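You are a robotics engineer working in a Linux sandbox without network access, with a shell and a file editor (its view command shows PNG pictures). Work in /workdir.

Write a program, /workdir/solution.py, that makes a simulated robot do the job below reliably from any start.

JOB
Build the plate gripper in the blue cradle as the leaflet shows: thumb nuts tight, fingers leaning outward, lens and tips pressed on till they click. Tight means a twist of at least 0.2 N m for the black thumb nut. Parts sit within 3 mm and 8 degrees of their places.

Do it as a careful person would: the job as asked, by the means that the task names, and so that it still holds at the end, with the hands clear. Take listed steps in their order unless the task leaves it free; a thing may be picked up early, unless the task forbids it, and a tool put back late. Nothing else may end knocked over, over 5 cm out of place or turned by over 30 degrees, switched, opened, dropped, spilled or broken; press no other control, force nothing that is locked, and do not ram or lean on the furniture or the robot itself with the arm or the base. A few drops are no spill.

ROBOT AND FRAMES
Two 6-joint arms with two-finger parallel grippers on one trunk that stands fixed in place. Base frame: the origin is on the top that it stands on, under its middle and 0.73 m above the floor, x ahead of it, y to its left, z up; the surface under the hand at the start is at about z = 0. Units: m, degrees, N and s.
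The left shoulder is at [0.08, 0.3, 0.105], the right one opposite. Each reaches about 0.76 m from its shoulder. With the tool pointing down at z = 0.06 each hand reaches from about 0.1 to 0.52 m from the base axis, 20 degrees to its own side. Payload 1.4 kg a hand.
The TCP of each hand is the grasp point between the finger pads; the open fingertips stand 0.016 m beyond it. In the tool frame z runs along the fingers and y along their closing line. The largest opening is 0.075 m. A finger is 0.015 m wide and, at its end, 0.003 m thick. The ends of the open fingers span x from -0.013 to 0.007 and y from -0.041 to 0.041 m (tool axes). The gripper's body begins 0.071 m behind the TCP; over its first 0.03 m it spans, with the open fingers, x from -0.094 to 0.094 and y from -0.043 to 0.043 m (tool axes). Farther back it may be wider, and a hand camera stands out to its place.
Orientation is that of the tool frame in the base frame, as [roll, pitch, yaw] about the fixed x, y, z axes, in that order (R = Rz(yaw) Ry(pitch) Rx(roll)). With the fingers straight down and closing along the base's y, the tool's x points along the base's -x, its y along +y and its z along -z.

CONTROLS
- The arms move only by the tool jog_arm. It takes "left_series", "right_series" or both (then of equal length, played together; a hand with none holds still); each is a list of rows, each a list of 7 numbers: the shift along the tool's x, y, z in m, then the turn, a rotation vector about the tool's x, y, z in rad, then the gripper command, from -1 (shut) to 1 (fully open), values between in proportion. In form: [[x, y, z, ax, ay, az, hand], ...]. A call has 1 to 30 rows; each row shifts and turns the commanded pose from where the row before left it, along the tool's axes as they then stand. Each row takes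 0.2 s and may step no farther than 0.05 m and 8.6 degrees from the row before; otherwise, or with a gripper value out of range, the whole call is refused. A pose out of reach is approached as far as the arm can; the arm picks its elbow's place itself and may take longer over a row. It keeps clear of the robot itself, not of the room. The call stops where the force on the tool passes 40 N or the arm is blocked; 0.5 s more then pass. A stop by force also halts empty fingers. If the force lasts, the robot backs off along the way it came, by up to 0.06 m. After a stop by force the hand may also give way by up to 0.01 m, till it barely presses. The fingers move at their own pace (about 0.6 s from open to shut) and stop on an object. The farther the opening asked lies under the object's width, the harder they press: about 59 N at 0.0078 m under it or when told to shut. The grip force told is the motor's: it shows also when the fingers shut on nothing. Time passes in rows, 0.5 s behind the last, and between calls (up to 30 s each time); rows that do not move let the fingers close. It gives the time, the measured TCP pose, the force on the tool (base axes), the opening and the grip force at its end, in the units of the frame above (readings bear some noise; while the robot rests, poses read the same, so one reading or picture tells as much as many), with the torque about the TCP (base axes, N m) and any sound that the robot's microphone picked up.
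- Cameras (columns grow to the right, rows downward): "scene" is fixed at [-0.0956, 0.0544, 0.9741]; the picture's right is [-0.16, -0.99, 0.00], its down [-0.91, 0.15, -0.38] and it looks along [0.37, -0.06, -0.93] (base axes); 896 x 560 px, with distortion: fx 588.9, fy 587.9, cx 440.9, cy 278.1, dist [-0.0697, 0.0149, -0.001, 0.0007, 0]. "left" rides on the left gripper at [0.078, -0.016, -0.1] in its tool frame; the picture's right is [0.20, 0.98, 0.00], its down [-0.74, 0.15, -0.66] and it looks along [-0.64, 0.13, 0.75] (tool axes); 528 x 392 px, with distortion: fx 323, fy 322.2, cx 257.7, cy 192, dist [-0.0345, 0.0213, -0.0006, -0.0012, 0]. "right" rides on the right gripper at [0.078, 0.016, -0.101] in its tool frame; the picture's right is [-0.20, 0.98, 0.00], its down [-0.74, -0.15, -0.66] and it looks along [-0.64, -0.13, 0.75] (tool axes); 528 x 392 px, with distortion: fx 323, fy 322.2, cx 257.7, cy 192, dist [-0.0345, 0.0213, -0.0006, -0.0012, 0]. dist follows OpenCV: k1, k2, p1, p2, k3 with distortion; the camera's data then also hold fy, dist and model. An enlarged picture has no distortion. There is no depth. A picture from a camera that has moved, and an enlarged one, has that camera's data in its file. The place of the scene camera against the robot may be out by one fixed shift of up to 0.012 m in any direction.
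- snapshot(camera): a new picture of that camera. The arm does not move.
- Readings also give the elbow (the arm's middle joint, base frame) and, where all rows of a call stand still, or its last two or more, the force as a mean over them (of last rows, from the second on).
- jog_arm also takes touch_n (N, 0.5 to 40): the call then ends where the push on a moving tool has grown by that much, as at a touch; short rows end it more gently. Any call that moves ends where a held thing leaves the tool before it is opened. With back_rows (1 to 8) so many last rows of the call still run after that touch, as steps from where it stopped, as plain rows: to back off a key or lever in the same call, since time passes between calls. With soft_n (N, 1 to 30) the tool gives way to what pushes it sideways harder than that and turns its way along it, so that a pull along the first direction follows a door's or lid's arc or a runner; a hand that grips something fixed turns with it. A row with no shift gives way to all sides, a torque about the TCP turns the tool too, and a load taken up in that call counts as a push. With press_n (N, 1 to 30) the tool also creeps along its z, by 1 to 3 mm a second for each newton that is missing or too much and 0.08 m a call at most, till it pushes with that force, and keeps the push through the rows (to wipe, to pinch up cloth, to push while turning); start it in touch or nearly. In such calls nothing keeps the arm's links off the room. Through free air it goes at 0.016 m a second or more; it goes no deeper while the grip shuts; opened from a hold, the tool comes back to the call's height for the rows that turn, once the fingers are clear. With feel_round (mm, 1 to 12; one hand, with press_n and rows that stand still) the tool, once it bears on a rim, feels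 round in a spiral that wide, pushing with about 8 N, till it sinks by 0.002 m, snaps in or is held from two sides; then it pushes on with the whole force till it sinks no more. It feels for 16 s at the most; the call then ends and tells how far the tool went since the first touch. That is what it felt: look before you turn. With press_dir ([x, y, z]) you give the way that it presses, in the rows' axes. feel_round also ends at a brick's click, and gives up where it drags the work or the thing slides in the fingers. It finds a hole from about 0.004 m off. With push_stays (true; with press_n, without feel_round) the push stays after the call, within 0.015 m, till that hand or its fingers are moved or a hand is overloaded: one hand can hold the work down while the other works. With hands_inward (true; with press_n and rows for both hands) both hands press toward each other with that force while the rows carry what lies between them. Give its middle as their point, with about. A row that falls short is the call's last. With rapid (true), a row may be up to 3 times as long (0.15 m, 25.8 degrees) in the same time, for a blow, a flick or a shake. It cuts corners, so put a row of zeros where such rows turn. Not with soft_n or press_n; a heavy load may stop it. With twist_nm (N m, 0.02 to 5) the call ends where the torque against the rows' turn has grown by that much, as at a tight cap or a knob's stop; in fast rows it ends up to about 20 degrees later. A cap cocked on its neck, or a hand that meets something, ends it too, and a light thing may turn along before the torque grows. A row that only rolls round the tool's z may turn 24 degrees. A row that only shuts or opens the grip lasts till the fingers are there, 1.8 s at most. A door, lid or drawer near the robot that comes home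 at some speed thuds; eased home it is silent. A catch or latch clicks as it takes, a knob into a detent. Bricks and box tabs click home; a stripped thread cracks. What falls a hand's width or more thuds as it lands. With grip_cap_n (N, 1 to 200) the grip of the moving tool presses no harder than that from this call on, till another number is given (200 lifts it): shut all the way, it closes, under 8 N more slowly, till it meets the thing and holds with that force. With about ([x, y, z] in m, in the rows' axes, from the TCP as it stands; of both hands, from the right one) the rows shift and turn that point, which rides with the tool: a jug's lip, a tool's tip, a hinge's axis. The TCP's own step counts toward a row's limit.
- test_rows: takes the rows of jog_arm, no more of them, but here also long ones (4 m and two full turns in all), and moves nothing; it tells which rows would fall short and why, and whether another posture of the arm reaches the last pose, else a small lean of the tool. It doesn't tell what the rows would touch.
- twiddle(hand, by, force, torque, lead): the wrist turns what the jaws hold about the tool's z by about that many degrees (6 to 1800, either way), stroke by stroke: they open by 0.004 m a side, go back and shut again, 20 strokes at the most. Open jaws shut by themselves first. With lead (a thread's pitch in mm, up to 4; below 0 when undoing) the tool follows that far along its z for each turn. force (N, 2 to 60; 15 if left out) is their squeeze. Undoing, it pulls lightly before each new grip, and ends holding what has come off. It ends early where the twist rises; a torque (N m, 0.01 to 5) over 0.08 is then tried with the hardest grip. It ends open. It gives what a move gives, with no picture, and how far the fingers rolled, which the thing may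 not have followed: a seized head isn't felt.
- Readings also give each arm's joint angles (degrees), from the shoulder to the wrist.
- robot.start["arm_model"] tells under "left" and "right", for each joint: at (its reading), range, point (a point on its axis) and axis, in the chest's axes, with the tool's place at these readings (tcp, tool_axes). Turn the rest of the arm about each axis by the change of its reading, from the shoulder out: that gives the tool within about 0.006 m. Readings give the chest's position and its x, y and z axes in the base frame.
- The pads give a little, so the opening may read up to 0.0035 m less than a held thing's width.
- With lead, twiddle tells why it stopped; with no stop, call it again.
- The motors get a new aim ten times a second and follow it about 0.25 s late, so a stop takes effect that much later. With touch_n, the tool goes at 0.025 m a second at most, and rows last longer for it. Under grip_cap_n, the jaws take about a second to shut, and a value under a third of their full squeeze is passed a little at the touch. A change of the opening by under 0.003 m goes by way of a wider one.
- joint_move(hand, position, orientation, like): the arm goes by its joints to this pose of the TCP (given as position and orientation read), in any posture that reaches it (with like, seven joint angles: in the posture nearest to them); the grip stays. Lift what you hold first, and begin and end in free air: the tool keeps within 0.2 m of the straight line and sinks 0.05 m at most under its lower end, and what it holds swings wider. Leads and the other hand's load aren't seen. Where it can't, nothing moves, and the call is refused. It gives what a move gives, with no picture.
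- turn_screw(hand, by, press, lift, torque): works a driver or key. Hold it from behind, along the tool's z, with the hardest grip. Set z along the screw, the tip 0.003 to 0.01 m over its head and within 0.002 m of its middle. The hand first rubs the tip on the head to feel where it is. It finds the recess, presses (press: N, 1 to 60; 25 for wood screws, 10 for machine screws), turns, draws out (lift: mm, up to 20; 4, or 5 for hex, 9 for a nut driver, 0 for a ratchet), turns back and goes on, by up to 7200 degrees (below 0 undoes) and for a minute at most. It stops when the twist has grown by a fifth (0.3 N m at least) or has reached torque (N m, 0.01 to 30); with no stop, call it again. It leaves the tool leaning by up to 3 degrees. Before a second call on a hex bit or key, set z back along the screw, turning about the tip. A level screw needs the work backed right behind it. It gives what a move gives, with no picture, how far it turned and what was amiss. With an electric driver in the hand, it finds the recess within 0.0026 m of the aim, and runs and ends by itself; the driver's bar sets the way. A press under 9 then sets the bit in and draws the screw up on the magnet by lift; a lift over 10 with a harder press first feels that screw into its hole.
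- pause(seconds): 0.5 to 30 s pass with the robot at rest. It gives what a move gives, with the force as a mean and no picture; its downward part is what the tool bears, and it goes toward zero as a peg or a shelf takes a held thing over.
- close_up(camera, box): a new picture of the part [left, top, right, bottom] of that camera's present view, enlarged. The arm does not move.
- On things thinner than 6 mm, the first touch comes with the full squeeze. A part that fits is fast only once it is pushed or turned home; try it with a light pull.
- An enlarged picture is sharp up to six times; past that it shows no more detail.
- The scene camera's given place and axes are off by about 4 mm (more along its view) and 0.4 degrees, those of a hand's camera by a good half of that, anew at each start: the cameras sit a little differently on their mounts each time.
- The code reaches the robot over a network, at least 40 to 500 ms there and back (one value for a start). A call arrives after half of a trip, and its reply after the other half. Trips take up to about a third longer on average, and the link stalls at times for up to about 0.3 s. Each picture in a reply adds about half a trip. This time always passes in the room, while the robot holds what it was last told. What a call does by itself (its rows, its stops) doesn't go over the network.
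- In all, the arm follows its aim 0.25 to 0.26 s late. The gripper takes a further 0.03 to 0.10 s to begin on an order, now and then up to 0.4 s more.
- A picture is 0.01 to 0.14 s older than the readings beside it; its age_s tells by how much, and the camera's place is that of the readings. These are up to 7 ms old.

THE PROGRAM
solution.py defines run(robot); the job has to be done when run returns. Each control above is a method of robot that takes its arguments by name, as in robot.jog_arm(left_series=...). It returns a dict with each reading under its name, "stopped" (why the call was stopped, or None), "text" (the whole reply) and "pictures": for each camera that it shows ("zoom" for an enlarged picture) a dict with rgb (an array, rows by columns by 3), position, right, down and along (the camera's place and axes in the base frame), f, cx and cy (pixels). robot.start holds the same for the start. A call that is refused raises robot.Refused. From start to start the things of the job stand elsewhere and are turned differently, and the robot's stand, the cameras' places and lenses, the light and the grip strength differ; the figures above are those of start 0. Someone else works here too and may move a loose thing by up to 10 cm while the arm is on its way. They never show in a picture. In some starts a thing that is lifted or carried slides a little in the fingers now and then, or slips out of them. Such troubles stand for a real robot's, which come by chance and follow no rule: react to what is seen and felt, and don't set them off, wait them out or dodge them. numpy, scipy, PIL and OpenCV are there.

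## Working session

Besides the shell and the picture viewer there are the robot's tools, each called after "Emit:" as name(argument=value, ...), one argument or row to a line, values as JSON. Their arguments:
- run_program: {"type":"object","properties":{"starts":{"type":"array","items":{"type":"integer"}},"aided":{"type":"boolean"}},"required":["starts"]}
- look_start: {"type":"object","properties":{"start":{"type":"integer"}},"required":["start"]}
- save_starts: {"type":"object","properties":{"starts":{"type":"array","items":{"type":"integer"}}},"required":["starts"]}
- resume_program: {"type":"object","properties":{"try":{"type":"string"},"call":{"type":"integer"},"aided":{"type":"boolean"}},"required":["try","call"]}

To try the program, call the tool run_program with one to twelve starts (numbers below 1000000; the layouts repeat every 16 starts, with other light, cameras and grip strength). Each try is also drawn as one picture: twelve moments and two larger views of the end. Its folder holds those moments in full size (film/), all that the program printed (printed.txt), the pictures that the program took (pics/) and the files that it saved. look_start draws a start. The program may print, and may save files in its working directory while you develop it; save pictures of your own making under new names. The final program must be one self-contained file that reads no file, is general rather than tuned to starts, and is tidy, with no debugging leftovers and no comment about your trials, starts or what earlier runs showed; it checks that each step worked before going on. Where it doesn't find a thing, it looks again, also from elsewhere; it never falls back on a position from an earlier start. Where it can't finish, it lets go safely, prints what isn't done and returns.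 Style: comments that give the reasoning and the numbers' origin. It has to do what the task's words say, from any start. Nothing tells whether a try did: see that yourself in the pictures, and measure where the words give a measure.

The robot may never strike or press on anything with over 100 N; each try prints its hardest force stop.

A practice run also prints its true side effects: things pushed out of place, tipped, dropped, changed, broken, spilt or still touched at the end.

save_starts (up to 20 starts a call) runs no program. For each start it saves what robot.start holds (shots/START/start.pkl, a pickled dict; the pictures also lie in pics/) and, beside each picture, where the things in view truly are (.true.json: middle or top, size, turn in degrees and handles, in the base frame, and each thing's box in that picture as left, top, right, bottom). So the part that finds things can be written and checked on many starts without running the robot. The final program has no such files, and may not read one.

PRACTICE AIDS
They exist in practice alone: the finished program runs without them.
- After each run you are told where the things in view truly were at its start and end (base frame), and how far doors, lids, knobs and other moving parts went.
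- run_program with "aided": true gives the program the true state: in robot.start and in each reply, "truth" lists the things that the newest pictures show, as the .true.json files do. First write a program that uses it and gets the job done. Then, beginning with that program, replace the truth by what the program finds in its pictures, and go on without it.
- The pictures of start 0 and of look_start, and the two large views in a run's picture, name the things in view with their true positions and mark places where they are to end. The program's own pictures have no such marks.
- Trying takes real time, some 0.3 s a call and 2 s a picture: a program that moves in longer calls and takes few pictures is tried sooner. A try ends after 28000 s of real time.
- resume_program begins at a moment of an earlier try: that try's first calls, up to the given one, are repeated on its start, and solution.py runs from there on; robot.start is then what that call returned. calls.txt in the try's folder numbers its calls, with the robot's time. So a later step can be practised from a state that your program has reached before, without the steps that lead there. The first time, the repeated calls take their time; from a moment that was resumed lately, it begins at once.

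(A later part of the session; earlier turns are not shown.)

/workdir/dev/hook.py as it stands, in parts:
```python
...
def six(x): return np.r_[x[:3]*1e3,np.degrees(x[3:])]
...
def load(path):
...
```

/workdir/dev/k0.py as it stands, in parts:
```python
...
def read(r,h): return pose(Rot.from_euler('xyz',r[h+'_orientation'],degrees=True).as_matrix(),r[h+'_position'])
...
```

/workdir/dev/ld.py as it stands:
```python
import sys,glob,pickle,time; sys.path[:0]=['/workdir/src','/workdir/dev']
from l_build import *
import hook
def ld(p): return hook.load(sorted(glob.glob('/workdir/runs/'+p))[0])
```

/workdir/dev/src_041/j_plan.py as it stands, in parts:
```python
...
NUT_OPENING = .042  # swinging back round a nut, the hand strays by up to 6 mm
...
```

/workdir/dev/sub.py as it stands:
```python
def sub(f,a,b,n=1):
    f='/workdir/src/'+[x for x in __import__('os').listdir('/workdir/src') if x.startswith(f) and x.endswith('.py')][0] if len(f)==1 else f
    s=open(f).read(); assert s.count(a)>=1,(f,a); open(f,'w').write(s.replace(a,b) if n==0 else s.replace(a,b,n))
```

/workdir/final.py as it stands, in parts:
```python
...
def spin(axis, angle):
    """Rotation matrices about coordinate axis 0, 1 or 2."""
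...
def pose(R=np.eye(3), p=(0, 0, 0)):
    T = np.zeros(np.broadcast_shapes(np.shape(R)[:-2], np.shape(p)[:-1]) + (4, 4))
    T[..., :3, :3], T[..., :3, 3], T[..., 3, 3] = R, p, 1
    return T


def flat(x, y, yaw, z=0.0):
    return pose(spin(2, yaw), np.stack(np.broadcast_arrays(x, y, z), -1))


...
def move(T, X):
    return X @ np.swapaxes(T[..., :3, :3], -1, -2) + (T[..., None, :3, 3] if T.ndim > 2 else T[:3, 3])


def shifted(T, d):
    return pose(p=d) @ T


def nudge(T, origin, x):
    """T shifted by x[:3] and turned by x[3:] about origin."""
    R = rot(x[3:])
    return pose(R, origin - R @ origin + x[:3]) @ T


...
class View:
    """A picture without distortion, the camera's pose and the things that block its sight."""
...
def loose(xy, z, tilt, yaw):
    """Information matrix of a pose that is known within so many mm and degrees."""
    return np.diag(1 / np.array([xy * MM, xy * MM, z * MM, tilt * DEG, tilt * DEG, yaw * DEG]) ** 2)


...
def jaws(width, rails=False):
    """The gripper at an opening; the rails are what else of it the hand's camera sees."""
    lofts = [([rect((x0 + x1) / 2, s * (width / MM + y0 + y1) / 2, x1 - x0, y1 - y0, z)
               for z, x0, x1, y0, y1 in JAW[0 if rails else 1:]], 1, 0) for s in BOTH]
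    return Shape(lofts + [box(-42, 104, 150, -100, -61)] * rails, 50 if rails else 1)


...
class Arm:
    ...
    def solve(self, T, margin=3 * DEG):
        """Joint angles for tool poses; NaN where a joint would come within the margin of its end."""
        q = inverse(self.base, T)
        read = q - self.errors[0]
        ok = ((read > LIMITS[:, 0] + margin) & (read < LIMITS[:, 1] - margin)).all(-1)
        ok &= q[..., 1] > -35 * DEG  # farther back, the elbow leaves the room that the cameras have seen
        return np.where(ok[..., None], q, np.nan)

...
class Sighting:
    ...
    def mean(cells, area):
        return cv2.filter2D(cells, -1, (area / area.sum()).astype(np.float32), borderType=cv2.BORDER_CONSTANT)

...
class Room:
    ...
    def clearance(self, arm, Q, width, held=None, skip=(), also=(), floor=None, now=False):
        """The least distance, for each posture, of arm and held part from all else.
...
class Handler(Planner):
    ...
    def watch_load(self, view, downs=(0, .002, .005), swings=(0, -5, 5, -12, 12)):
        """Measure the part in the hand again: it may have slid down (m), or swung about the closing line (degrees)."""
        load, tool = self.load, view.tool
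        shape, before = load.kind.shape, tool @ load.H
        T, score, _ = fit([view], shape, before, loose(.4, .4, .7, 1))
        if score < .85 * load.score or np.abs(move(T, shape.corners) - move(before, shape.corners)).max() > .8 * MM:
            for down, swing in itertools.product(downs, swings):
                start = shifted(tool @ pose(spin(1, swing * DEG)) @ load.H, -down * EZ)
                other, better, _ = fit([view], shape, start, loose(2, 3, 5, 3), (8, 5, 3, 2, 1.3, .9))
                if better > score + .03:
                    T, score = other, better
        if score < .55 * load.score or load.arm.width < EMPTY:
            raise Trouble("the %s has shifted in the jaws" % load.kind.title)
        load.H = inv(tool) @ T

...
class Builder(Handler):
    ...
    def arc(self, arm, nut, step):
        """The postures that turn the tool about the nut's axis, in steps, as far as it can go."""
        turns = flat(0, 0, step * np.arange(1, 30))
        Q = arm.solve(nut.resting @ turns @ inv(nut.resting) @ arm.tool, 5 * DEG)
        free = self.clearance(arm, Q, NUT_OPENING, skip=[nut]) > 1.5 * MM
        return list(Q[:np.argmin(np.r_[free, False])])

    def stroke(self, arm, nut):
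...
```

```bash
cd /workdir/dev; cat > q31.py <<'E'
from ld import *
import re,os
class A: pass
def view_of(f):
    d=pickle.load(open(f,'rb'))
    v=View(dict(rgb=cv2.imdecode(d['png'],1),f=d['f'],cx=d['c'][0],cy=d['c'][1]),d['camera'],[(jaws(round(d['width'],4),rails=True),d['tool'])])
    v.tool=d['tool']; return v,d
def pairs(pat):
    for run in sorted(glob.glob('/workdir/runs/'+pat)):
        fs=sorted(glob.glob(run+'/vw/*')); hand=None
        for f in fs:
            if f.endswith('hand.pkl'): hand=f; k=0
            elif f.endswith('align.pkl') and hand:
                k+=1
                if k<=2: yield hand,f
def old(view,shape,H,s0):
    tool=view.tool; before=tool@H
    T,score,_=fit([view],shape,before,loose(.4,.4,.7,1)); first=(six(gap(before,T)),score); second=False
    if score<.85*s0 or np.abs(move(T,shape.corners)-move(before,shape.corners)).max()>.8*MM:
        second=True
        for down,swing in itertools.product((0,.002,.005),(0,-5,5,-12,12)):
            start=shifted(tool@pose(spin(1,swing*DEG))@H,-down*EZ)
            other,better,_=fit([view],shape,start,loose(2,3,5,3),(8,5,3,2,1.3,.9))
            if better>score+.03: T,score=other,better
    return six(gap(before,T)),score,second,first
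def new(view,shape,H,s0):
    tool=view.tool; before=tool@H
    A=np.eye(6); A[:3,3:]=np.cross(np.eye(3),before[:3,3]-move(tool,.009*EZ))
    T,score,_=fit([view],shape,before,A.T@loose(.15,.5,.7,1)@A); first=(six(gap(before,T)),score); second=False
    if score<.85*s0 or np.abs(move(T,shape.corners)-move(before,shape.corners)).max()>.8*MM:
        second=True
        for down,swing in itertools.product((0,.002,.005),(0,-5,5,-12,12)):
            start=shifted(tool@pose(spin(1,swing*DEG))@H,-down*EZ)
            other,better,_=fit([view],shape,start,A.T@loose(.2+50*down,3,5,3)@A,(8,5,3,2,1.3,.9))
            if better>score+.03: T,score=other,better
    return six(gap(before,T)),score,second,first
def one(p):
    hand,f=p
    v0,d0=view_of(hand); name,T0=d0['things'][0]; shape=KINDS[name].shape; H=inv(d0['tool'])@T0
    s0=fit([v0],shape,T0,loose(.01,.01,.01,.01),(.9,))[1]
    v,d=view_of(f)
    if d['things'][0][0]!=name: return None
    return f.split('/')[3],os.path.basename(f)[:3],name,s0,old(v,shape,H,s0),new(v,shape,H,s0)
if __name__=='__main__':
    import multiprocessing as mp
    P=[p for pat in sys.argv[1:] for p in pairs(pat)]
    R=[r for r in mp.Pool(2).map(one,P) if r]; pickle.dump(R,open('/tmp/q31.pkl','wb'))
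    for run,n,name,s0,o,w in R:
        if max(np.linalg.norm(o[0][:3]),np.linalg.norm(w[0][:3]))>.9: print(run,n,name,'%.2f'%s0,o[0].round(1),'%.2f'%o[1],'|',w[0].round(1),'%.2f'%w[1],w[2])
    for name in KINDS:
        X=np.array([[np.linalg.norm(o[0][:2]),abs(o[0][2]),np.linalg.norm(w[0][:2]),abs(w[0][2]),o[2],w[2],w[1]/s0] for _,_,k,s0,o,w in R if k==name])
        print(name,len(X),np.median(X[:,:4],0),np.percentile(X[:,:4],90,0),X[:,4:6].mean(0),X[:,6].min())
E
time python q31.py '041*' '032*' '030*' '029*'
```

```text
041_start32 096 motor 0.63 [ 0.2  0.9 -4.9  2.2 -0.5  0.2] 0.66 | [ 0.2  0.9 -4.9  2.2 -0.5  0.3] 0.66 True
041_start32 104 motor 0.63 [ 0.3  0.9 -4.9  2.2 -0.5  0.3] 0.65 | [ 0.3  1.  -4.9  2.2 -0.5  0.3] 0.65 True
041_start32 126 housing 0.56 [ 0.  -0.1 -5.2 -0.7  0.1 -0.2] 0.62 | [ 0.1 -0.1 -5.2 -0.7  0.1 -0.2] 0.62 True
041_start32 136 housing 0.56 [ 0.2 -0.1 -5.4 -0.8 -0.4 -0.2] 0.61 | [ 0.2 -0.1 -5.4 -0.8 -0.4 -0.2] 0.61 True
041_start32 562 finger 0.55 [ 0.1 -0.8 -1.1  2.2  0.2 -1.4] 0.58 | [-0.  -0.  -0.1  0.3  0.1 -0.7] 0.54 False
041_start33 112 housing 0.64 [-0.3  0.1 -4.8  0.3  0.8 -0.2] 0.69 | [-0.4 -0.  -4.5  0.2  0.9 -0.2] 0.67 True
041_start33 115 housing 0.64 [-0.2  0.1 -4.8  0.3  0.9 -0.2] 0.69 | [-0.3 -0.1 -4.5  0.2  1.  -0.2] 0.67 True
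041_start33 370 nut 0.61 [ 1.7 -2.4 -2.  -0.9 -0.4 -0.1] 0.59 | [ 1.1 -1.7 -1.3 -0.7 -0.1  0.8] 0.55 True
041_start33 376 nut 0.61 [ 1.8 -2.4 -2.  -0.9 -0.3  0.1] 0.60 | [ 1.2 -1.6 -1.4 -0.5 -0.2  0.8] 0.56 True
041_start34 379 nut 0.58 [ 2.5 -3.3 -2.7 -1.5 -0.5  0.7] 0.57 | [-0.   0.   0.   0.2  0.1 -0.1] 0.49 False
041_start35 693 tip 0.65 [-0.4 -0.1 -0.8  0.1 -0.6  0. ] 0.62 | [-0.  -0.1 -1.1  0.2 -0.5 -0.1] 0.62 True
041_start35 697 tip 0.65 [-0.4 -0.1 -0.7  0.2 -0.7  0. ] 0.63 | [-0.  -0.1 -1.1  0.2 -0.6 -0.1] 0.64 True
032_start15 483 lens 0.76 [-0.1 -0.1  0.5  0.8 -1.5  0.4] 0.67 | [-0.4 -0.3  0.8  0.4 -0.6  0.4] 0.67 True
032_start15 528 finger 0.23 [ 0.1 -1.1  0.7 -1.4 -0.1  0.1] 0.56 | [ 0.1 -0.7  1.3 -1.7 -0.2  0.2] 0.55 True
032_start15 535 finger 0.23 [ 0.1 -1.1  0.7 -1.4 -0.1  0.1] 0.57 | [ 0.1 -0.7  1.3 -1.8 -0.2  0.2] 0.56 True
032_start16 539 lens 0.76 [ 0.9  0.3 -1.   0.9 -0.8  0.9] 0.68 | [ 0.8  0.3 -1.   0.7 -0.6  0.6] 0.68 True
032_start16 541 lens 0.76 [-0.2 -0.1  0.7  0.4 -1.8 -0.3] 0.63 | [ 0.7  0.3 -0.9  0.6 -0.5  0.5] 0.65 True
032_start17 104 housing 0.65 [ 0.2  0.3 -6.3  0.7 -0.4 -0.1] 0.66 | [ 0.2  0.2 -6.3  0.7 -0.2 -0.1] 0.66 True
032_start17 109 housing 0.65 [ 0.2  0.2 -6.3  0.6 -0.1 -0.1] 0.67 | [ 0.2  0.2 -6.2  0.6 -0.  -0.1] 0.67 True
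032_start17 517 finger 0.27 [ 0.  -0.8  0.7 -1.3 -0.1  0.1] 0.55 | [-0.  -0.5  1.2 -1.5 -0.1  0.2] 0.55 True
032_start17 522 finger 0.27 [-0.  -0.8  0.7 -1.3 -0.1  0.1] 0.56 | [-0.  -0.5  1.2 -1.5 -0.1  0.3] 0.58 True
032_start21 113 motor 0.63 [-0.1 -0.9 -0.2 -0.3  0.1  0. ] 0.61 | [-0.1 -0.5  0.  -0.4  0.1  0.1] 0.58 False
032_start21 116 motor 0.63 [-0.1 -1.  -0.3 -0.4  0.2  0.1] 0.61 | [-0.1 -0.5  0.  -0.4  0.2  0.3] 0.58 False
032_start4 134 motor 0.68 [-0.4 -1.3 -3.  -3.   0.6 -0.5] 0.65 | [-0.4 -1.2 -2.8 -2.9  0.5 -0.5] 0.65 True
032_start4 140 motor 0.68 [-0.3 -1.3 -3.  -3.   0.5 -0.5] 0.66 | [-0.3 -1.2 -2.9 -2.9  0.5 -0.4] 0.66 True
030_start6 076 motor 0.69 [-0.2 -0.7 -2.3 -1.3  0.4  0. ] 0.64 | [-0.1 -0.6 -2.  -1.4  0.3  0.1] 0.63 True
030_start6 081 motor 0.69 [-0.3 -0.4 -1.8 -1.4  0.5  0.1] 0.64 | [-0.4 -0.5 -2.  -1.4  0.6  0.2] 0.65 True
030_start6 503 lens 0.71 [ 0.9 -0.7 -1.3  0.5  0.7 -0.2] 0.70 | [ 1.4 -1.  -1.7 -0.3 -1.  -1.1] 0.68 True
030_start6 512 lens 0.71 [ 0.8 -0.7 -1.2  0.2  0.7 -0.5] 0.70 | [ 0.9 -0.7 -1.2 -0.   0.   0.2] 0.69 True
030_start6 579 finger 0.67 [-0.2  1.4  0.4  2.5  0.6 -0.5] 0.69 | [-0.2  1.3  0.4  2.4  0.6 -0.4] 0.68 True
030_start6 588 finger 0.67 [-0.3  1.5  0.3  2.9  0.7 -0.4] 0.68 | [-0.3  1.4  0.3  2.8  0.6 -0.5] 0.68 True
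030_start9 318 nut 0.62 [ 2.2 -2.8 -2.3 -1.  -0.6  0.3] 0.61 | [ 1.3 -1.5 -1.3 -0.3 -0.5  2.8] 0.56 True
030_start9 327 nut 0.62 [ 2.1 -2.6 -2.3 -0.9 -0.6  0.3] 0.58 | [ 1.3 -1.6 -1.4 -0.4 -0.4  3.2] 0.54 True
029_start4 145 housing 0.67 [-0.2 -0.4 -4.5 -1.1  0.6  0.1] 0.68 | [-0.2 -0.4 -4.5 -1.1  0.6  0.1] 0.68 True
029_start5 077 motor 0.63 [-0.4 -1.2 -2.2 -2.4  0.6  0.1] 0.65 | [-0.4 -0.9 -2.1 -2.   0.6  0.2] 0.64 True
029_start5 086 motor 0.63 [-0.4 -1.1 -2.2 -2.1  0.6  0. ] 0.66 | [-0.4 -0.9 -2.1 -2.1  0.6  0.1] 0.66 True
029_start5 270 cover 0.68 [-0.   0.2 -4.7  0.5  0.2  3. ] 0.60 | [-0.1  0.2 -4.7  0.5  0.2  3. ] 0.60 True
029_start5 275 cover 0.68 [-0.   0.2 -4.7  0.4  0.2  3.1] 0.61 | [-0.   0.2 -4.7  0.4  0.2  3.1] 0.61 True
029_start6 255 cover 0.63 [-0.3 -0.4 -3.   0.3  0.3 -2.8] 0.65 | [-0.2 -0.2 -3.1  0.4  0.4 -2.7] 0.65 True
029_start6 260 cover 0.63 [-0.2 -0.4 -3.1  0.3  0.1 -2.8] 0.66 | [-0.2 -0.2 -3.1  0.3  0.2 -2.8] 0.65 True
029_start6 513 lens 0.73 [ 1.  -0.7 -1.2 -0.  -0.3 -0.8] 0.70 | [ 1.  -0.7 -0.9 -0.8 -2.2 -0.2] 0.65 True
029_start6 521 lens 0.73 [ 0.9 -0.7 -1.2  0.3  0.3 -0.1] 0.68 | [ 1.4 -1.  -1.7 -0.4 -0.8 -0.7] 0.65 True
029_start6 563 finger 0.59 [-0.1 -0.9 -3.7 -2.4  0.3  0.3] 0.69 | [-0.1 -0.7 -3.8 -2.5  0.3  0.3] 0.69 True
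029_start6 567 finger 0.59 [-0.1 -0.8 -3.7 -2.5  0.3  0.2] 0.68 | [-0.1 -0.7 -3.8 -2.6  0.3  0.2] 0.68 True
motor 64 [0.2  0.11 0.19 0.06] [0.94 2.07 0.64 2.  ] [0.17 0.14] 0.8777035763899604
housing 64 [0.15 0.06 0.12 0.05] [0.24 3.22 0.24 3.17] [0.11 0.11] 0.9175291045175659
disc 62 [0.05 0.05 0.03 0.03] [0.11 0.12 0.07 0.07] [0. 0.] 0.9027785051349839
slider 126 [0.09 0.07 0.08 0.06] [0.18 0.15 0.14 0.11] [0.02 0.02] 0.7927415715373197
cover 62 [0.08 0.06 0.06 0.05] [0.19 0.16 0.13 0.11] [0.08 0.08] 0.8143443122700765
nut 124 [0.28 0.23 0.08 0.06] [0.54 0.47 0.16 0.11] [0.04 0.03] 0.8528882451254404
lens 56 [0.13 0.15 0.08 0.06] [0.33 0.59 0.67 0.86] [0.14 0.14] 0.8509647510620573
finger 106 [0.25 0.1  0.14 0.12] [0.51 0.41 0.35 0.34] [0.13 0.11] 0.9088511567254837
tip 102 [0.07 0.06 0.03 0.03] [0.16 0.15 0.06 0.07] [0.02 0.02] 0.8600922351644688
real	1m32.585s
user	2m41.183s
sys	0m9.149s
```

```bash
cd /workdir/dev; python - <<'E'
s=open('q31.py').read()
s=s.replace("A.T@loose(.15,.5,.7,1)@A","A.T@loose(DR,.4,.7,1)@A").replace("A.T@loose(.2+50*down,3,5,3)@A","A.T@loose(DR,3,5,3)@A").replace("class A: pass","DR=float(os.environ['DR'])")
s=s.replace("""            start=shifted(tool@pose(spin(1,swing*DEG))@H,-down*EZ)
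            other,better,_=fit([view],shape,start,A.T""","""            start=nudge(before,move(tool,.009*EZ),np.r_[-down*EZ,swing*DEG*tool[:3,1]])
            other,better,_=fit([view],shape,start,A.T""")
open('q31.py','w').write(s)
E
python -c "
import numpy as np
r=np.array([1.,2,3]); w=np.array([.3,-.2,.5]); print(np.cross(np.eye(3),r)@w, np.cross(r,w))"
DR=.05 python q31.py '041*' '032*' '030*' '029*'
```

```text
[ 1.6  0.4 -0.8] [ 1.6  0.4 -0.8]
041_start31 515 finger 0.27 [-0.1  0.5 -0.1 -2.   0.4  1.1] 0.55 | [-0.1 -0.2 -1.3 -1.3  0.5  0.3] 0.51 True
041_start31 521 finger 0.27 [-0.1  0.5  0.  -2.1  0.4  1. ] 0.56 | [-0.1 -0.2 -1.3 -1.3  0.4  0.2] 0.52 True
041_start32 096 motor 0.63 [ 0.2  0.9 -4.9  2.2 -0.5  0.2] 0.66 | [ 0.2  1.  -4.9  2.2 -0.4  0.3] 0.66 True
041_start32 104 motor 0.63 [ 0.3  0.9 -4.9  2.2 -0.5  0.3] 0.65 | [ 0.2  1.  -5.   2.2 -0.4  0.5] 0.66 True
041_start32 126 housing 0.56 [ 0.  -0.1 -5.2 -0.7  0.1 -0.2] 0.62 | [ 0.  -0.2 -5.2 -0.7  0.1 -0.2] 0.62 True
041_start32 136 housing 0.56 [ 0.2 -0.1 -5.4 -0.8 -0.4 -0.2] 0.61 | [ 0.2 -0.2 -5.4 -0.8 -0.4 -0.2] 0.60 True
041_start32 562 finger 0.55 [ 0.1 -0.8 -1.1  2.2  0.2 -1.4] 0.58 | [-0.   0.1 -0.   0.3  0.  -0.7] 0.53 False
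041_start33 112 housing 0.64 [-0.3  0.1 -4.8  0.3  0.8 -0.2] 0.69 | [-0.3  0.1 -4.8  0.3  0.9 -0.2] 0.68 True
041_start33 115 housing 0.64 [-0.2  0.1 -4.8  0.3  0.9 -0.2] 0.69 | [-0.2  0.1 -4.8  0.3  0.9 -0.2] 0.69 True
041_start33 370 nut 0.61 [ 1.7 -2.4 -2.  -0.9 -0.4 -0.1] 0.59 | [-0.   0.   0.   0.   0.2  0.1] 0.50 True
041_start33 376 nut 0.61 [ 1.8 -2.4 -2.  -0.9 -0.3  0.1] 0.60 | [-0.   0.   0.   0.2  0.2  0. ] 0.50 True
041_start34 379 nut 0.58 [ 2.5 -3.3 -2.7 -1.5 -0.5  0.7] 0.57 | [-0.   0.   0.   0.2  0.1 -0. ] 0.49 False
041_start35 693 tip 0.65 [-0.4 -0.1 -0.8  0.1 -0.6  0. ] 0.62 | [ 0.1 -0.  -1.1  0.3 -0.5 -0.4] 0.60 True
041_start35 697 tip 0.65 [-0.4 -0.1 -0.7  0.2 -0.7  0. ] 0.63 | [ 0.1 -0.  -1.1  0.3 -0.6 -0.4] 0.61 True
032_start15 528 finger 0.23 [ 0.1 -1.1  0.7 -1.4 -0.1  0.1] 0.56 | [ 0.  -0.4  1.6 -1.9 -0.3  0.3] 0.52 True
032_start15 535 finger 0.23 [ 0.1 -1.1  0.7 -1.4 -0.1  0.1] 0.57 | [ 0.1 -0.4  1.9 -2.2 -0.3  0.3] 0.54 True
032_start16 539 lens 0.76 [ 0.9  0.3 -1.   0.9 -0.8  0.9] 0.68 | [ 0.5  0.2  0.1  1.5 -3.4  0.9] 0.61 True
032_start17 104 housing 0.65 [ 0.2  0.3 -6.3  0.7 -0.4 -0.1] 0.66 | [ 0.1  0.2 -6.2  0.6 -0.  -0. ] 0.66 True
032_start17 109 housing 0.65 [ 0.2  0.2 -6.3  0.6 -0.1 -0.1] 0.67 | [ 0.   0.1 -6.1  0.6  0.1 -0. ] 0.66 True
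032_start17 517 finger 0.27 [ 0.  -0.8  0.7 -1.3 -0.1  0.1] 0.55 | [ 0.  -0.3  1.3 -1.5 -0.2  0.4] 0.55 True
032_start17 522 finger 0.27 [-0.  -0.8  0.7 -1.3 -0.1  0.1] 0.56 | [-0.  -0.3  1.3 -1.5 -0.1  0.4] 0.57 True
032_start21 113 motor 0.63 [-0.1 -0.9 -0.2 -0.3  0.1  0. ] 0.61 | [-0.1 -0.2  0.2 -0.4  0.1  0.3] 0.56 False
032_start21 116 motor 0.63 [-0.1 -1.  -0.3 -0.4  0.2  0.1] 0.61 | [-0.1 -0.2  0.1 -0.3  0.1  0.4] 0.55 False
032_start4 134 motor 0.68 [-0.4 -1.3 -3.  -3.   0.6 -0.5] 0.65 | [-0.3 -1.4 -3.  -3.   0.6 -0.3] 0.65 True
032_start4 140 motor 0.68 [-0.3 -1.3 -3.  -3.   0.5 -0.5] 0.66 | [-0.3 -1.3 -3.1 -3.   0.5 -0.4] 0.65 True
030_start6 076 motor 0.69 [-0.2 -0.7 -2.3 -1.3  0.4  0. ] 0.64 | [-0.1 -0.6 -2.  -1.4  0.3  0.1] 0.62 True
030_start6 081 motor 0.69 [-0.3 -0.4 -1.8 -1.4  0.5  0.1] 0.64 | [-0.3 -0.6 -2.  -1.4  0.6  0.1] 0.66 True
030_start6 503 lens 0.71 [ 0.9 -0.7 -1.3  0.5  0.7 -0.2] 0.70 | [ 0.  -0.1 -0.  -0.2 -0.2  0.1] 0.57 True
030_start6 512 lens 0.71 [ 0.8 -0.7 -1.2  0.2  0.7 -0.5] 0.70 | [ 0.2 -0.2 -0.1 -1.  -1.2  1.4] 0.59 True
030_start6 579 finger 0.67 [-0.2  1.4  0.4  2.5  0.6 -0.5] 0.69 | [-0.1  0.3  0.1  1.1  0.4 -0.5] 0.65 True
030_start6 588 finger 0.67 [-0.3  1.5  0.3  2.9  0.7 -0.4] 0.68 | [-0.1  0.3  0.1  1.2  0.4 -0.5] 0.64 True
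030_start9 318 nut 0.62 [ 2.2 -2.8 -2.3 -1.  -0.6  0.3] 0.61 | [-0.1  0.  -0.   0.1  0.2 -0.1] 0.51 True
030_start9 327 nut 0.62 [ 2.1 -2.6 -2.3 -0.9 -0.6  0.3] 0.58 | [-0.   0.  -0.   0.1  0.2  0. ] 0.51 True
029_start4 145 housing 0.67 [-0.2 -0.4 -4.5 -1.1  0.6  0.1] 0.68 | [-0.1 -0.3 -4.6 -1.1  0.5  0.1] 0.68 True
029_start5 077 motor 0.63 [-0.4 -1.2 -2.2 -2.4  0.6  0.1] 0.65 | [-0.3 -1.  -2.1 -2.2  0.6  0.3] 0.64 True
029_start5 086 motor 0.63 [-0.4 -1.1 -2.2 -2.1  0.6  0. ] 0.66 | [-0.4 -0.9 -2.1 -2.1  0.6  0.2] 0.66 True
029_start5 270 cover 0.68 [-0.   0.2 -4.7  0.5  0.2  3. ] 0.60 | [-0.1  0.1 -4.6  0.5  0.2  3. ] 0.60 True
029_start5 275 cover 0.68 [-0.   0.2 -4.7  0.4  0.2  3.1] 0.61 | [-0.1  0.1 -4.6  0.4  0.2  3.1] 0.62 True
029_start6 255 cover 0.63 [-0.3 -0.4 -3.   0.3  0.3 -2.8] 0.65 | [-0.1  0.  -3.2  0.4  0.4 -2.7] 0.61 True
029_start6 260 cover 0.63 [-0.2 -0.4 -3.1  0.3  0.1 -2.8] 0.66 | [-0.1  0.  -3.3  0.3  0.3 -2.8] 0.62 True
029_start6 513 lens 0.73 [ 1.  -0.7 -1.2 -0.  -0.3 -0.8] 0.70 | [ 0.  -0.1 -0.  -0.2 -0.1 -0.1] 0.59 True
029_start6 521 lens 0.73 [ 0.9 -0.7 -1.2  0.3  0.3 -0.1] 0.68 | [ 0.  -0.1 -0.  -0.2 -0.1 -0.1] 0.58 True
029_start6 563 finger 0.59 [-0.1 -0.9 -3.7 -2.4  0.3  0.3] 0.69 | [-0.1 -0.6 -4.  -2.6  0.3  0.3] 0.68 True
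029_start6 567 finger 0.59 [-0.1 -0.8 -3.7 -2.5  0.3  0.2] 0.68 | [-0.1 -0.6 -3.9 -2.6  0.3  0.2] 0.68 True
motor 64 [0.2  0.11 0.15 0.05] [0.94 2.07 0.65 2.01] [0.17 0.12] 0.8602913201298428
housing 64 [0.15 0.06 0.09 0.04] [0.24 3.22 0.2  3.26] [0.11 0.11] 0.9078367865304992
disc 62 [0.05 0.05 0.03 0.01] [0.11 0.12 0.05 0.03] [0. 0.] 0.904424400781828
slider 126 [0.09 0.07 0.06 0.04] [0.18 0.15 0.1  0.1 ] [0.02 0.02] 0.7925696488970218
cover 62 [0.08 0.06 0.04 0.05] [0.19 0.16 0.11 0.15] [0.08 0.08] 0.8200577307948441
nut 124 [0.28 0.23 0.04 0.02] [0.54 0.47 0.08 0.03] [0.04 0.03] 0.8108347558135989
lens 56 [0.13 0.15 0.04 0.05] [0.33 0.59 0.11 0.11] [0.14 0.18] 0.751643589331278
finger 106 [0.25 0.1  0.07 0.17] [0.51 0.41 0.24 0.39] [0.13 0.11] 0.9151038157685099
tip 102 [0.07 0.06 0.01 0.02] [0.16 0.15 0.03 0.04] [0.02 0.02] 0.8613167141839564
```

```bash
cd /workdir/dev; python - <<'E'
from sub import sub
sub('k','''        """Measure the part in the hand again: it may have slid down (m), or swung about the closing line (degrees)."""
        load, tool = self.load, view.tool
        shape, before = load.kind.shape, tool @ load.H
        T, score, _ = fit([view], shape, before, loose(.4, .4, .7, 1))
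''','''        """Measure the part in the hand again: it may have slid down (m), or swung about the closing line (degrees).

        A knurl or a dome can make a small round part seem 4 mm farther off, so these are not let drift sideways.
        """
        load, tool = self.load, view.tool
        shape, before, drift = load.kind.shape, tool @ load.H, 2 if load.kind.period else .05
        T, score, _ = fit([view], shape, before, loose(min(drift, .4), .4, .7, 1))
''')
sub('k','''                start = shifted(tool @ pose(spin(1, swing * DEG)) @ load.H, -down * EZ)
                other, better, _ = fit([view], shape, start, loose(2, 3, 5, 3), (8, 5, 3, 2, 1.3, .9))
''','''                start = nudge(before, move(tool, PADS), np.r_[-down * EZ, swing * DEG * tool[:3, 1]])
                other, better, _ = fit([view], shape, start, loose(drift, 3, 5, 3), (8, 5, 3, 2, 1.3, .9))
''')
sub('k','''STAR = ''','''PADS = (TIP_Z - 5.5 * MM) * EZ  # their middle, in the tool frame
STAR = ''')
sub('l','''        turns = flat(0, 0, step * np.arange(1, 30))
        Q = arm.solve(nut.resting @ turns @ inv(nut.resting) @ arm.tool, 5 * DEG)
        free = self.clearance(arm, Q, NUT_OPENING, skip=[nut]) > 1.5 * MM
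        return list(Q[:np.argmin(np.r_[free, False])])
''','''        turns = flat(0, 0, step * np.arange(30))
        Q = arm.solve(nut.resting @ turns @ inv(nut.resting) @ arm.tool, 5 * DEG)
        room = self.clearance(arm, Q, NUT_OPENING, skip=[nut])
        free = room[1:] > np.clip(room[0] - .5 * MM, 0, 1.5 * MM)
        return list(Q[1:][:np.argmin(np.r_[free, False])])
''')
E
cat p0.py; cat ../src/i_survey.py
```

```text
from lay import *
from j_plan import *
def room(s,seed=0):
    rng=np.random.default_rng(seed*100+s)
    r=R(); r.start=pickle.load(open(f'/workdir/shots/{s}/start.pkl','rb')); job=Planner(r)
    for a in job.arms:
        a.errors[0]=rng.normal(size=6)*np.array([.5,.7,.5,0,.7,1])*DEG; a.errors[0,3]=rng.choice([-1,1])*rng.uniform(2,6)*DEG
        a.errors[4,:3]=forward(a.told_base,a.home)[:3,3]-forward(a.told_base,a.home+a.errors[0])[:3,3]
        put(a,stance(a,35))
    job.cradle=cradles()[s]; lf=[t for t in truth(s) if t['name']=='leaflet'][0]
    job.leaflet=flat(*lf['centre'][:2],(lf['yaw']+90)*DEG)@pose(p=[-.0965,0,0])
    n=job.leaflet[:2,0]; job.outline=np.array([[*n,-n@job.leaflet[:2,3]-.2],[-1,0,-.3]])
    job.parts=[Part(KINDS[n],T) for n,T in tposes(s)]
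    for i,n in enumerate(n for n in NEEDED if job.missing(n)>0): job.parts.append(Part(KINDS[n],flat(.2,.38-.76*i,1.)))
    return job
def put(a,q):
    T=forward(a.told_base,a.as_read(q)); a.command=a.as_read(q)
    a.read=a.as_read(q); a.reply=dict(a.reply); a.reply[a.hand+'_position']=T[:3,3]; a.reply[a.hand+'_orientation']=Rotation.from_matrix(T[:3,:3]).as_euler('xyz',degrees=True)
if __name__=='__main__':
  for s in map(int,sys.argv[2:]):
    job=room(s,int(sys.argv[1])); out=[]; t0=time.time()
    for kind in KINDS.values():
        belows=[None] if kind.below=='cradle' else [p for p in job.parts if p.kind.name==kind.below]
        for b in belows:
            for seat in kind.seats:
                S=(job.cradle if b is None else b.T)@seat
                part=min((p for p in job.parts if p.kind is kind and not p.seat),key=lambda p:np.linalg.norm(p.T[:3,3]-S[:3,3])); txt=kind.name[:3]
                for k in range(3):
                    try: plan,direct=job.plan(part,S)
                    except Trouble: txt+=':FAIL'; break
                    txt+=':%s%d/%d(%.1f)'%(plan.arm.hand[0],plan.grasp.family[1],plan.grasp.family[4],plan.cost); part.T=plan.target
                    if direct: break
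                part.T=S; part.seat=(b,0); out.append(txt)
    print(s,'%.0fs'%(time.time()-t0),' '.join(out))
from h_room import *  # build: skip


# ----------------------------------------------------------------------------
# Getting to know the table: the cradle, the arms' errors, the leaflet, the parts
# ----------------------------------------------------------------------------

# Azimuths and the wrist's bend. The hand hides 36 degrees of a picture that is 78 wide; a second sweep,
# if the first is not enough, looks in between and farther out.
SWEEPS = (((-105, -70, -35, 0, PARKED), 84), ((-88, -52, -18, 18, PARKED), 70))
FOUND = .42  # true fits score 0.5 to 0.8, fits on other things under 0.4
ON_TABLE = loose(15, 1.5, .7, 15)
TALLEST = max(kind.height for kind in KINDS.values())


def blobs(mask, least):
    """The connected patches of a mask, largest first."""
    n, label, stats, _ = cv2.connectedComponentsWithStats(mask.astype(np.uint8))
    return [label == i for i in 1 + np.argsort(-stats[1:, 4]) if stats[i, 4] >= least]


def middle_of(patch):
    return np.argwhere(patch).mean(0)[::-1]


def turned(kind, T):
    """The pose turned about the part's middle, in steps of yaw that move its ends by some 7 mm."""
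    yaws = np.arange(0, (kind.period or 1) if T[2, 2] > .7 else 360, 5 if kind.shape.radius > .06 else 15) * DEG
    return [nudge(T, move(T, kind.shape.centre), np.r_[np.zeros(5), yaw]) for yaw in yaws]


def coloured(view, kind, T, hiders=()):
    """The share of the part's pixels that have its colour."""
    masks = colours(view)
    inside = view.mask([(kind.shape, T)], -1) & masks["free"] & ~view.mask(hiders)
    return masks[kind.colour][inside].mean() if inside.any() else 0.0


class Surveyor(Room):
    def __init__(self, robot):
        super().__init__([Arm(robot, hand) for hand in BASES])
        self.sightings, self.views = [], []
        self.leads = {}  # where a part of each kind was last missed
        self.bare = None  # for each cell of the grid, how many views have shown bare table there

    def travel(self, arm, goal, held=None, skip=()):
        if not arm.synced:
            arm.sync()
        if np.abs(goal - arm.q).max() > 1.5 * DEG:
            width = arm.width if held else max(arm.width, arm.aim)
            arm.follow(between(arm, arm.q, goal) if self.leaflet is None else self.route(arm, goal, width, held, skip))

    def park(self, arm):
        self.travel(arm, stance(arm, PARKED))

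    def find_mount(self, arm):
        """Where the camera really sits on the hand, from its picture of the open fingers."""
        view = arm.look(move(arm.tool, hand_points(FULL_OPENING)[:60, :3]))
        view.place(arm.told_mount, [])
        shape = jaws(round(arm.width, 4))
        shift, _ = slide(view, shape, np.eye(4), 45)
        start = pose(p=view.camera[:3, :2] @ shift * .125 / view.f)  # the fingers are 0.125 m from the lens
        T, score, _ = fit([view], shape, start, loose(2.5, 2.5, .25, .25), (8, 5, 3, 2, 1.3, .9), anchor=np.eye(4))
        if score > .33:  # half of the fingers' edges are black on black
            arm.mount = inv(T) @ arm.told_mount

    def sight_cradle(self, view):
        """Look for the blue cradle in a wide view, and measure it in a close-up."""
        for patch in blobs(colours(view)["blue"], 900)[:2]:
            spot = view.ground(middle_of(patch), .015)
            poses = flat(spot[0], spot[1], np.arange(0, 180, 5) * DEG)
            T, score, _ = search(view, CRADLE, poses, .07, loose(30, 20, 4, 10))
            if score > FOUND and Edges(view, CRADLE, T).seen > .5 and abs(T[2, 3]) < .05:
                return self.measure_cradle(view.arm, T, loose(5, 5, 1, 1))
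        return False

    def measure_cradle(self, arm, guess, prior):
        view = arm.look(move(guess, CRADLE.corners))
        T, score, H = search(view, CRADLE, [guess], .025, prior)
        if score < FOUND:
            return False
        if self.cradle is None:
            self.cradle = flat(T[0, 3], T[1, 3], yaw_of(T))
        if abs(wrap(yaw_of(T) - yaw_of(self.cradle))) > np.pi / 2:
            T = T @ flat(0, 0, np.pi)
        self.learn(view, T, H)
        return True

    def learn(self, view, cradle, information):
        self.sightings.append(Sighting(view, cradle, information))
        before, self.cradle = self.cradle, calibrate(self.arms, self.sightings, self.cradle)
        for part in self.parts:
            if part.seat:
                part.T = self.cradle @ inv(before) @ part.T

    def map_table(self):
        """Find the leaflet's stand and the table's edges, which the arms must keep clear of."""
        table, pale = (ground_map([view.renew() for view in self.views], colour) for colour in ("table", "pale"))
        leaflet, match = find_leaflet(self.views, table, pale)
        if match < .5:
            return False
        self.leaflet, self.bare = leaflet, table
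        bare = cv2.morphologyEx((table > pale / 2).astype(np.uint8), cv2.MORPH_OPEN, np.ones((4, 4)))
        cells = GRID[blobs(cv2.dilate(bare, np.ones((3, 3))), 1)[0]]
        cells = cells[move(inv(self.leaflet), cells)[:, 0] < STAND_DEPTH + .02]  # the leaflet stands by the wall
        cells = np.r_[cells, move(self.leaflet, np.array([[.8 * STAND_DEPTH, s * BOARD_WIDTH / 2, 0] for s in BOTH]))]
        self.outline = ConvexHull(cv2.approxPolyDP(
            cv2.convexHull(cells[:, :2].astype(np.float32)), CELL, True)[:, 0]).equations
        return True

    def calibrate_arm(self, arm, count=7):
        """See the cradle from postures that differ as much as possible."""
        Q = self.viewpoints(arm, move(self.cradle, CRADLE.centre), (.2, .26, .33, .42), 0)
        chosen = [arm.q]
        for _ in range(count if len(Q) else 0):
            apart = np.linalg.norm((Q[:, None] - chosen) * [2, 1.5, 1, 1, 1.5, .5], axis=2).min(1)
            chosen.append(Q[apart.argmax()])
        for q in sorted(chosen[1:], key=lambda q: q[5]):
            try:
                self.travel(arm, q)
            except Trouble:
                continue
            self.measure_cradle(arm, self.cradle, loose(10, 10, 2, 2))
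        self.park(arm)

    def sweep(self, arm, azimuths, wrist):
        """Look over the table. The fingers are first seen against it, at as many places as that takes."""
        for azimuth in (-20, -70, 10, -45):
            if arm.mount is arm.told_mount:
                arm.aim = FULL_OPENING
                self.travel(arm, stance(arm, azimuth))
                self.find_mount(arm)
        arm.aim = 0.0  # shut jaws hide less
        for azimuth in azimuths:
            self.travel(arm, stance(arm, azimuth, wrist))
            self.views.append(arm.look())
            self.sight_cradle(self.views[-1])

    def survey(self):
        for azimuths, wrist in SWEEPS:
            for arm in self.arms:
                self.sweep(arm, azimuths, wrist)
            if self.cradle is not None and self.map_table():
                break
        else:
            raise Trouble("the %s is not to be seen" % ("blue cradle" if self.cradle is None else "leaflet's stand"))
        self.floor = TALLEST
        for arm in self.arms:
            self.calibrate_arm(arm)
        self.map_table()
        self.find_parts(self.views)

    def on_table(self, points):
        """Which points lie over the part of the table where things can stand."""
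        u = move(inv(self.leaflet), points)
        ok = (points[..., :2] @ self.outline[:, :2].T + self.outline[:, 2]).max(-1) < -.01
        ok &= (u[..., 0] < -.004) | (np.abs(u[..., 1]) > BOARD_WIDTH / 2 + .004)
        for base in BASES.values():
            ok &= (np.abs(points - base)[..., :2] > BASE_PLATE).any(-1)
        return ok & (np.linalg.norm(points[..., :2] - POLE[0, :2], axis=-1) > .06)

    def strangers(self, view, colour):
        """Patches of a colour on the table that no known thing accounts for: (size in m, pixel, whole)."""
        masks = colours(view)
        ground = view.ground(np.dstack(np.meshgrid(*map(np.arange, view.rgb.shape[1::-1]))))
        if "room" not in view.cache:
            covered = behind_trunk(view.eye, ground, .01) | view.mask([(BOARD, self.leaflet @ BOARD_LEAN)], 5)
            view.cache["room"] = self.on_table(ground) & (np.linalg.norm(ground - view.eye, axis=2) < .85) & ~covered
        mask = masks[colour] & view.cache["room"] & ~view.mask(self.solids(), 5 if colour == "plain" else 3)
        if colour == "plain":
            mask = cv2.morphologyEx(mask.astype(np.uint8), cv2.MORPH_CLOSE, np.ones((3, 3)))
        mask = cv2.morphologyEx(mask.astype(np.uint8), cv2.MORPH_OPEN, np.ones((5, 5) if colour == "plain" else (3, 3)))
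        border = cv2.dilate(np.pad(~masks["free"][2:-2, 2:-2], 2, constant_values=True).astype(np.uint8), np.ones((5, 5)))
        found = []
        for patch in blobs(mask, 25)[:12]:
            u = middle_of(patch)
            scale = np.linalg.norm(view.ground(u) - view.eye) / view.f
            found.append((np.sqrt(patch.sum()) * scale, u, not border[patch].any()))
        return found

    def identify(self, view, kinds, pixel, reach):
        """The kind that fits best at a pixel: (score, part). One that went missing may have toppled."""
        best = (0.0, None)
        for kind in kinds:
            for lie, doubt in [(np.eye(4), 0)] + [(side.pose, .05) for side in kind.sides if kind in self.leads]:
                centre = move(lie, kind.shape.centre)
                poses = turned(kind, shifted(lie, view.ground(pixel, centre[2]) - centre))
                T, score, _ = search(view, kind.shape, poses, reach * kind.shape.radius + .004, ON_TABLE)
                if coloured(view, kind, T) > .4 and Edges(view, kind.shape, T).seen > .45 and self.is_free(kind, T):
                    best = max(best, (score - doubt, Part(kind, T, score)), key=lambda b: b[0])
        view.forget()
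        return best

    def is_free(self, kind, T, skip=(), room=-.003):
        """Whether a part could stand there without sticking in another."""
        points = move(T, kind.shape.P[::4])
        return self.on_table(move(T, kind.shape.centre)) and all(
            block_distance(points, block, U).min() > room for blocks, U in self.blocks(skip) for block in blocks
            if np.linalg.norm(U[:2, 3] - T[:2, 3]) < .25)

    def missing(self, name):
        return NEEDED[name] - sum(p.kind.name == name for p in self.parts)

    def find_parts(self, views):
        """Add the parts that the views show and that are not known yet; the easiest to tell come first."""
        groups = (["slider"], ["disc"], ["lens"], ["tip"], ["housing", "cover"], ["motor"], ["nut"], ["finger"])
        for names in groups:
            tried = set()
            while any(self.missing(name) > 0 for name in names):
                kinds = [KINDS[name] for name in names if self.missing(name) > 0]
                low, high = KINDS[names[0]].patch
                candidates = [(not whole, np.linalg.norm(view.ground(u) - view.eye), i, tuple(u.round()))
                              for i, view in enumerate(views) for size, u, whole in self.strangers(view, kinds[0].colour)
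                              if low < size / MM < high]
                results = []
                for cut, _, i, u in sorted(c for c in candidates if c[2:] not in tried):
                    results.append(self.identify(views[i], kinds, np.array(u), .9 if cut else .6))
                    if results[-1][0] < FOUND:
                        tried.add((i, u))
                    elif results[-1][0] > FOUND + .13 and not cut:
                        break
                score, part = max(results + [(0, None)], key=lambda r: r[0])
                if score < FOUND:
                    break
                self.parts.append(part)
```

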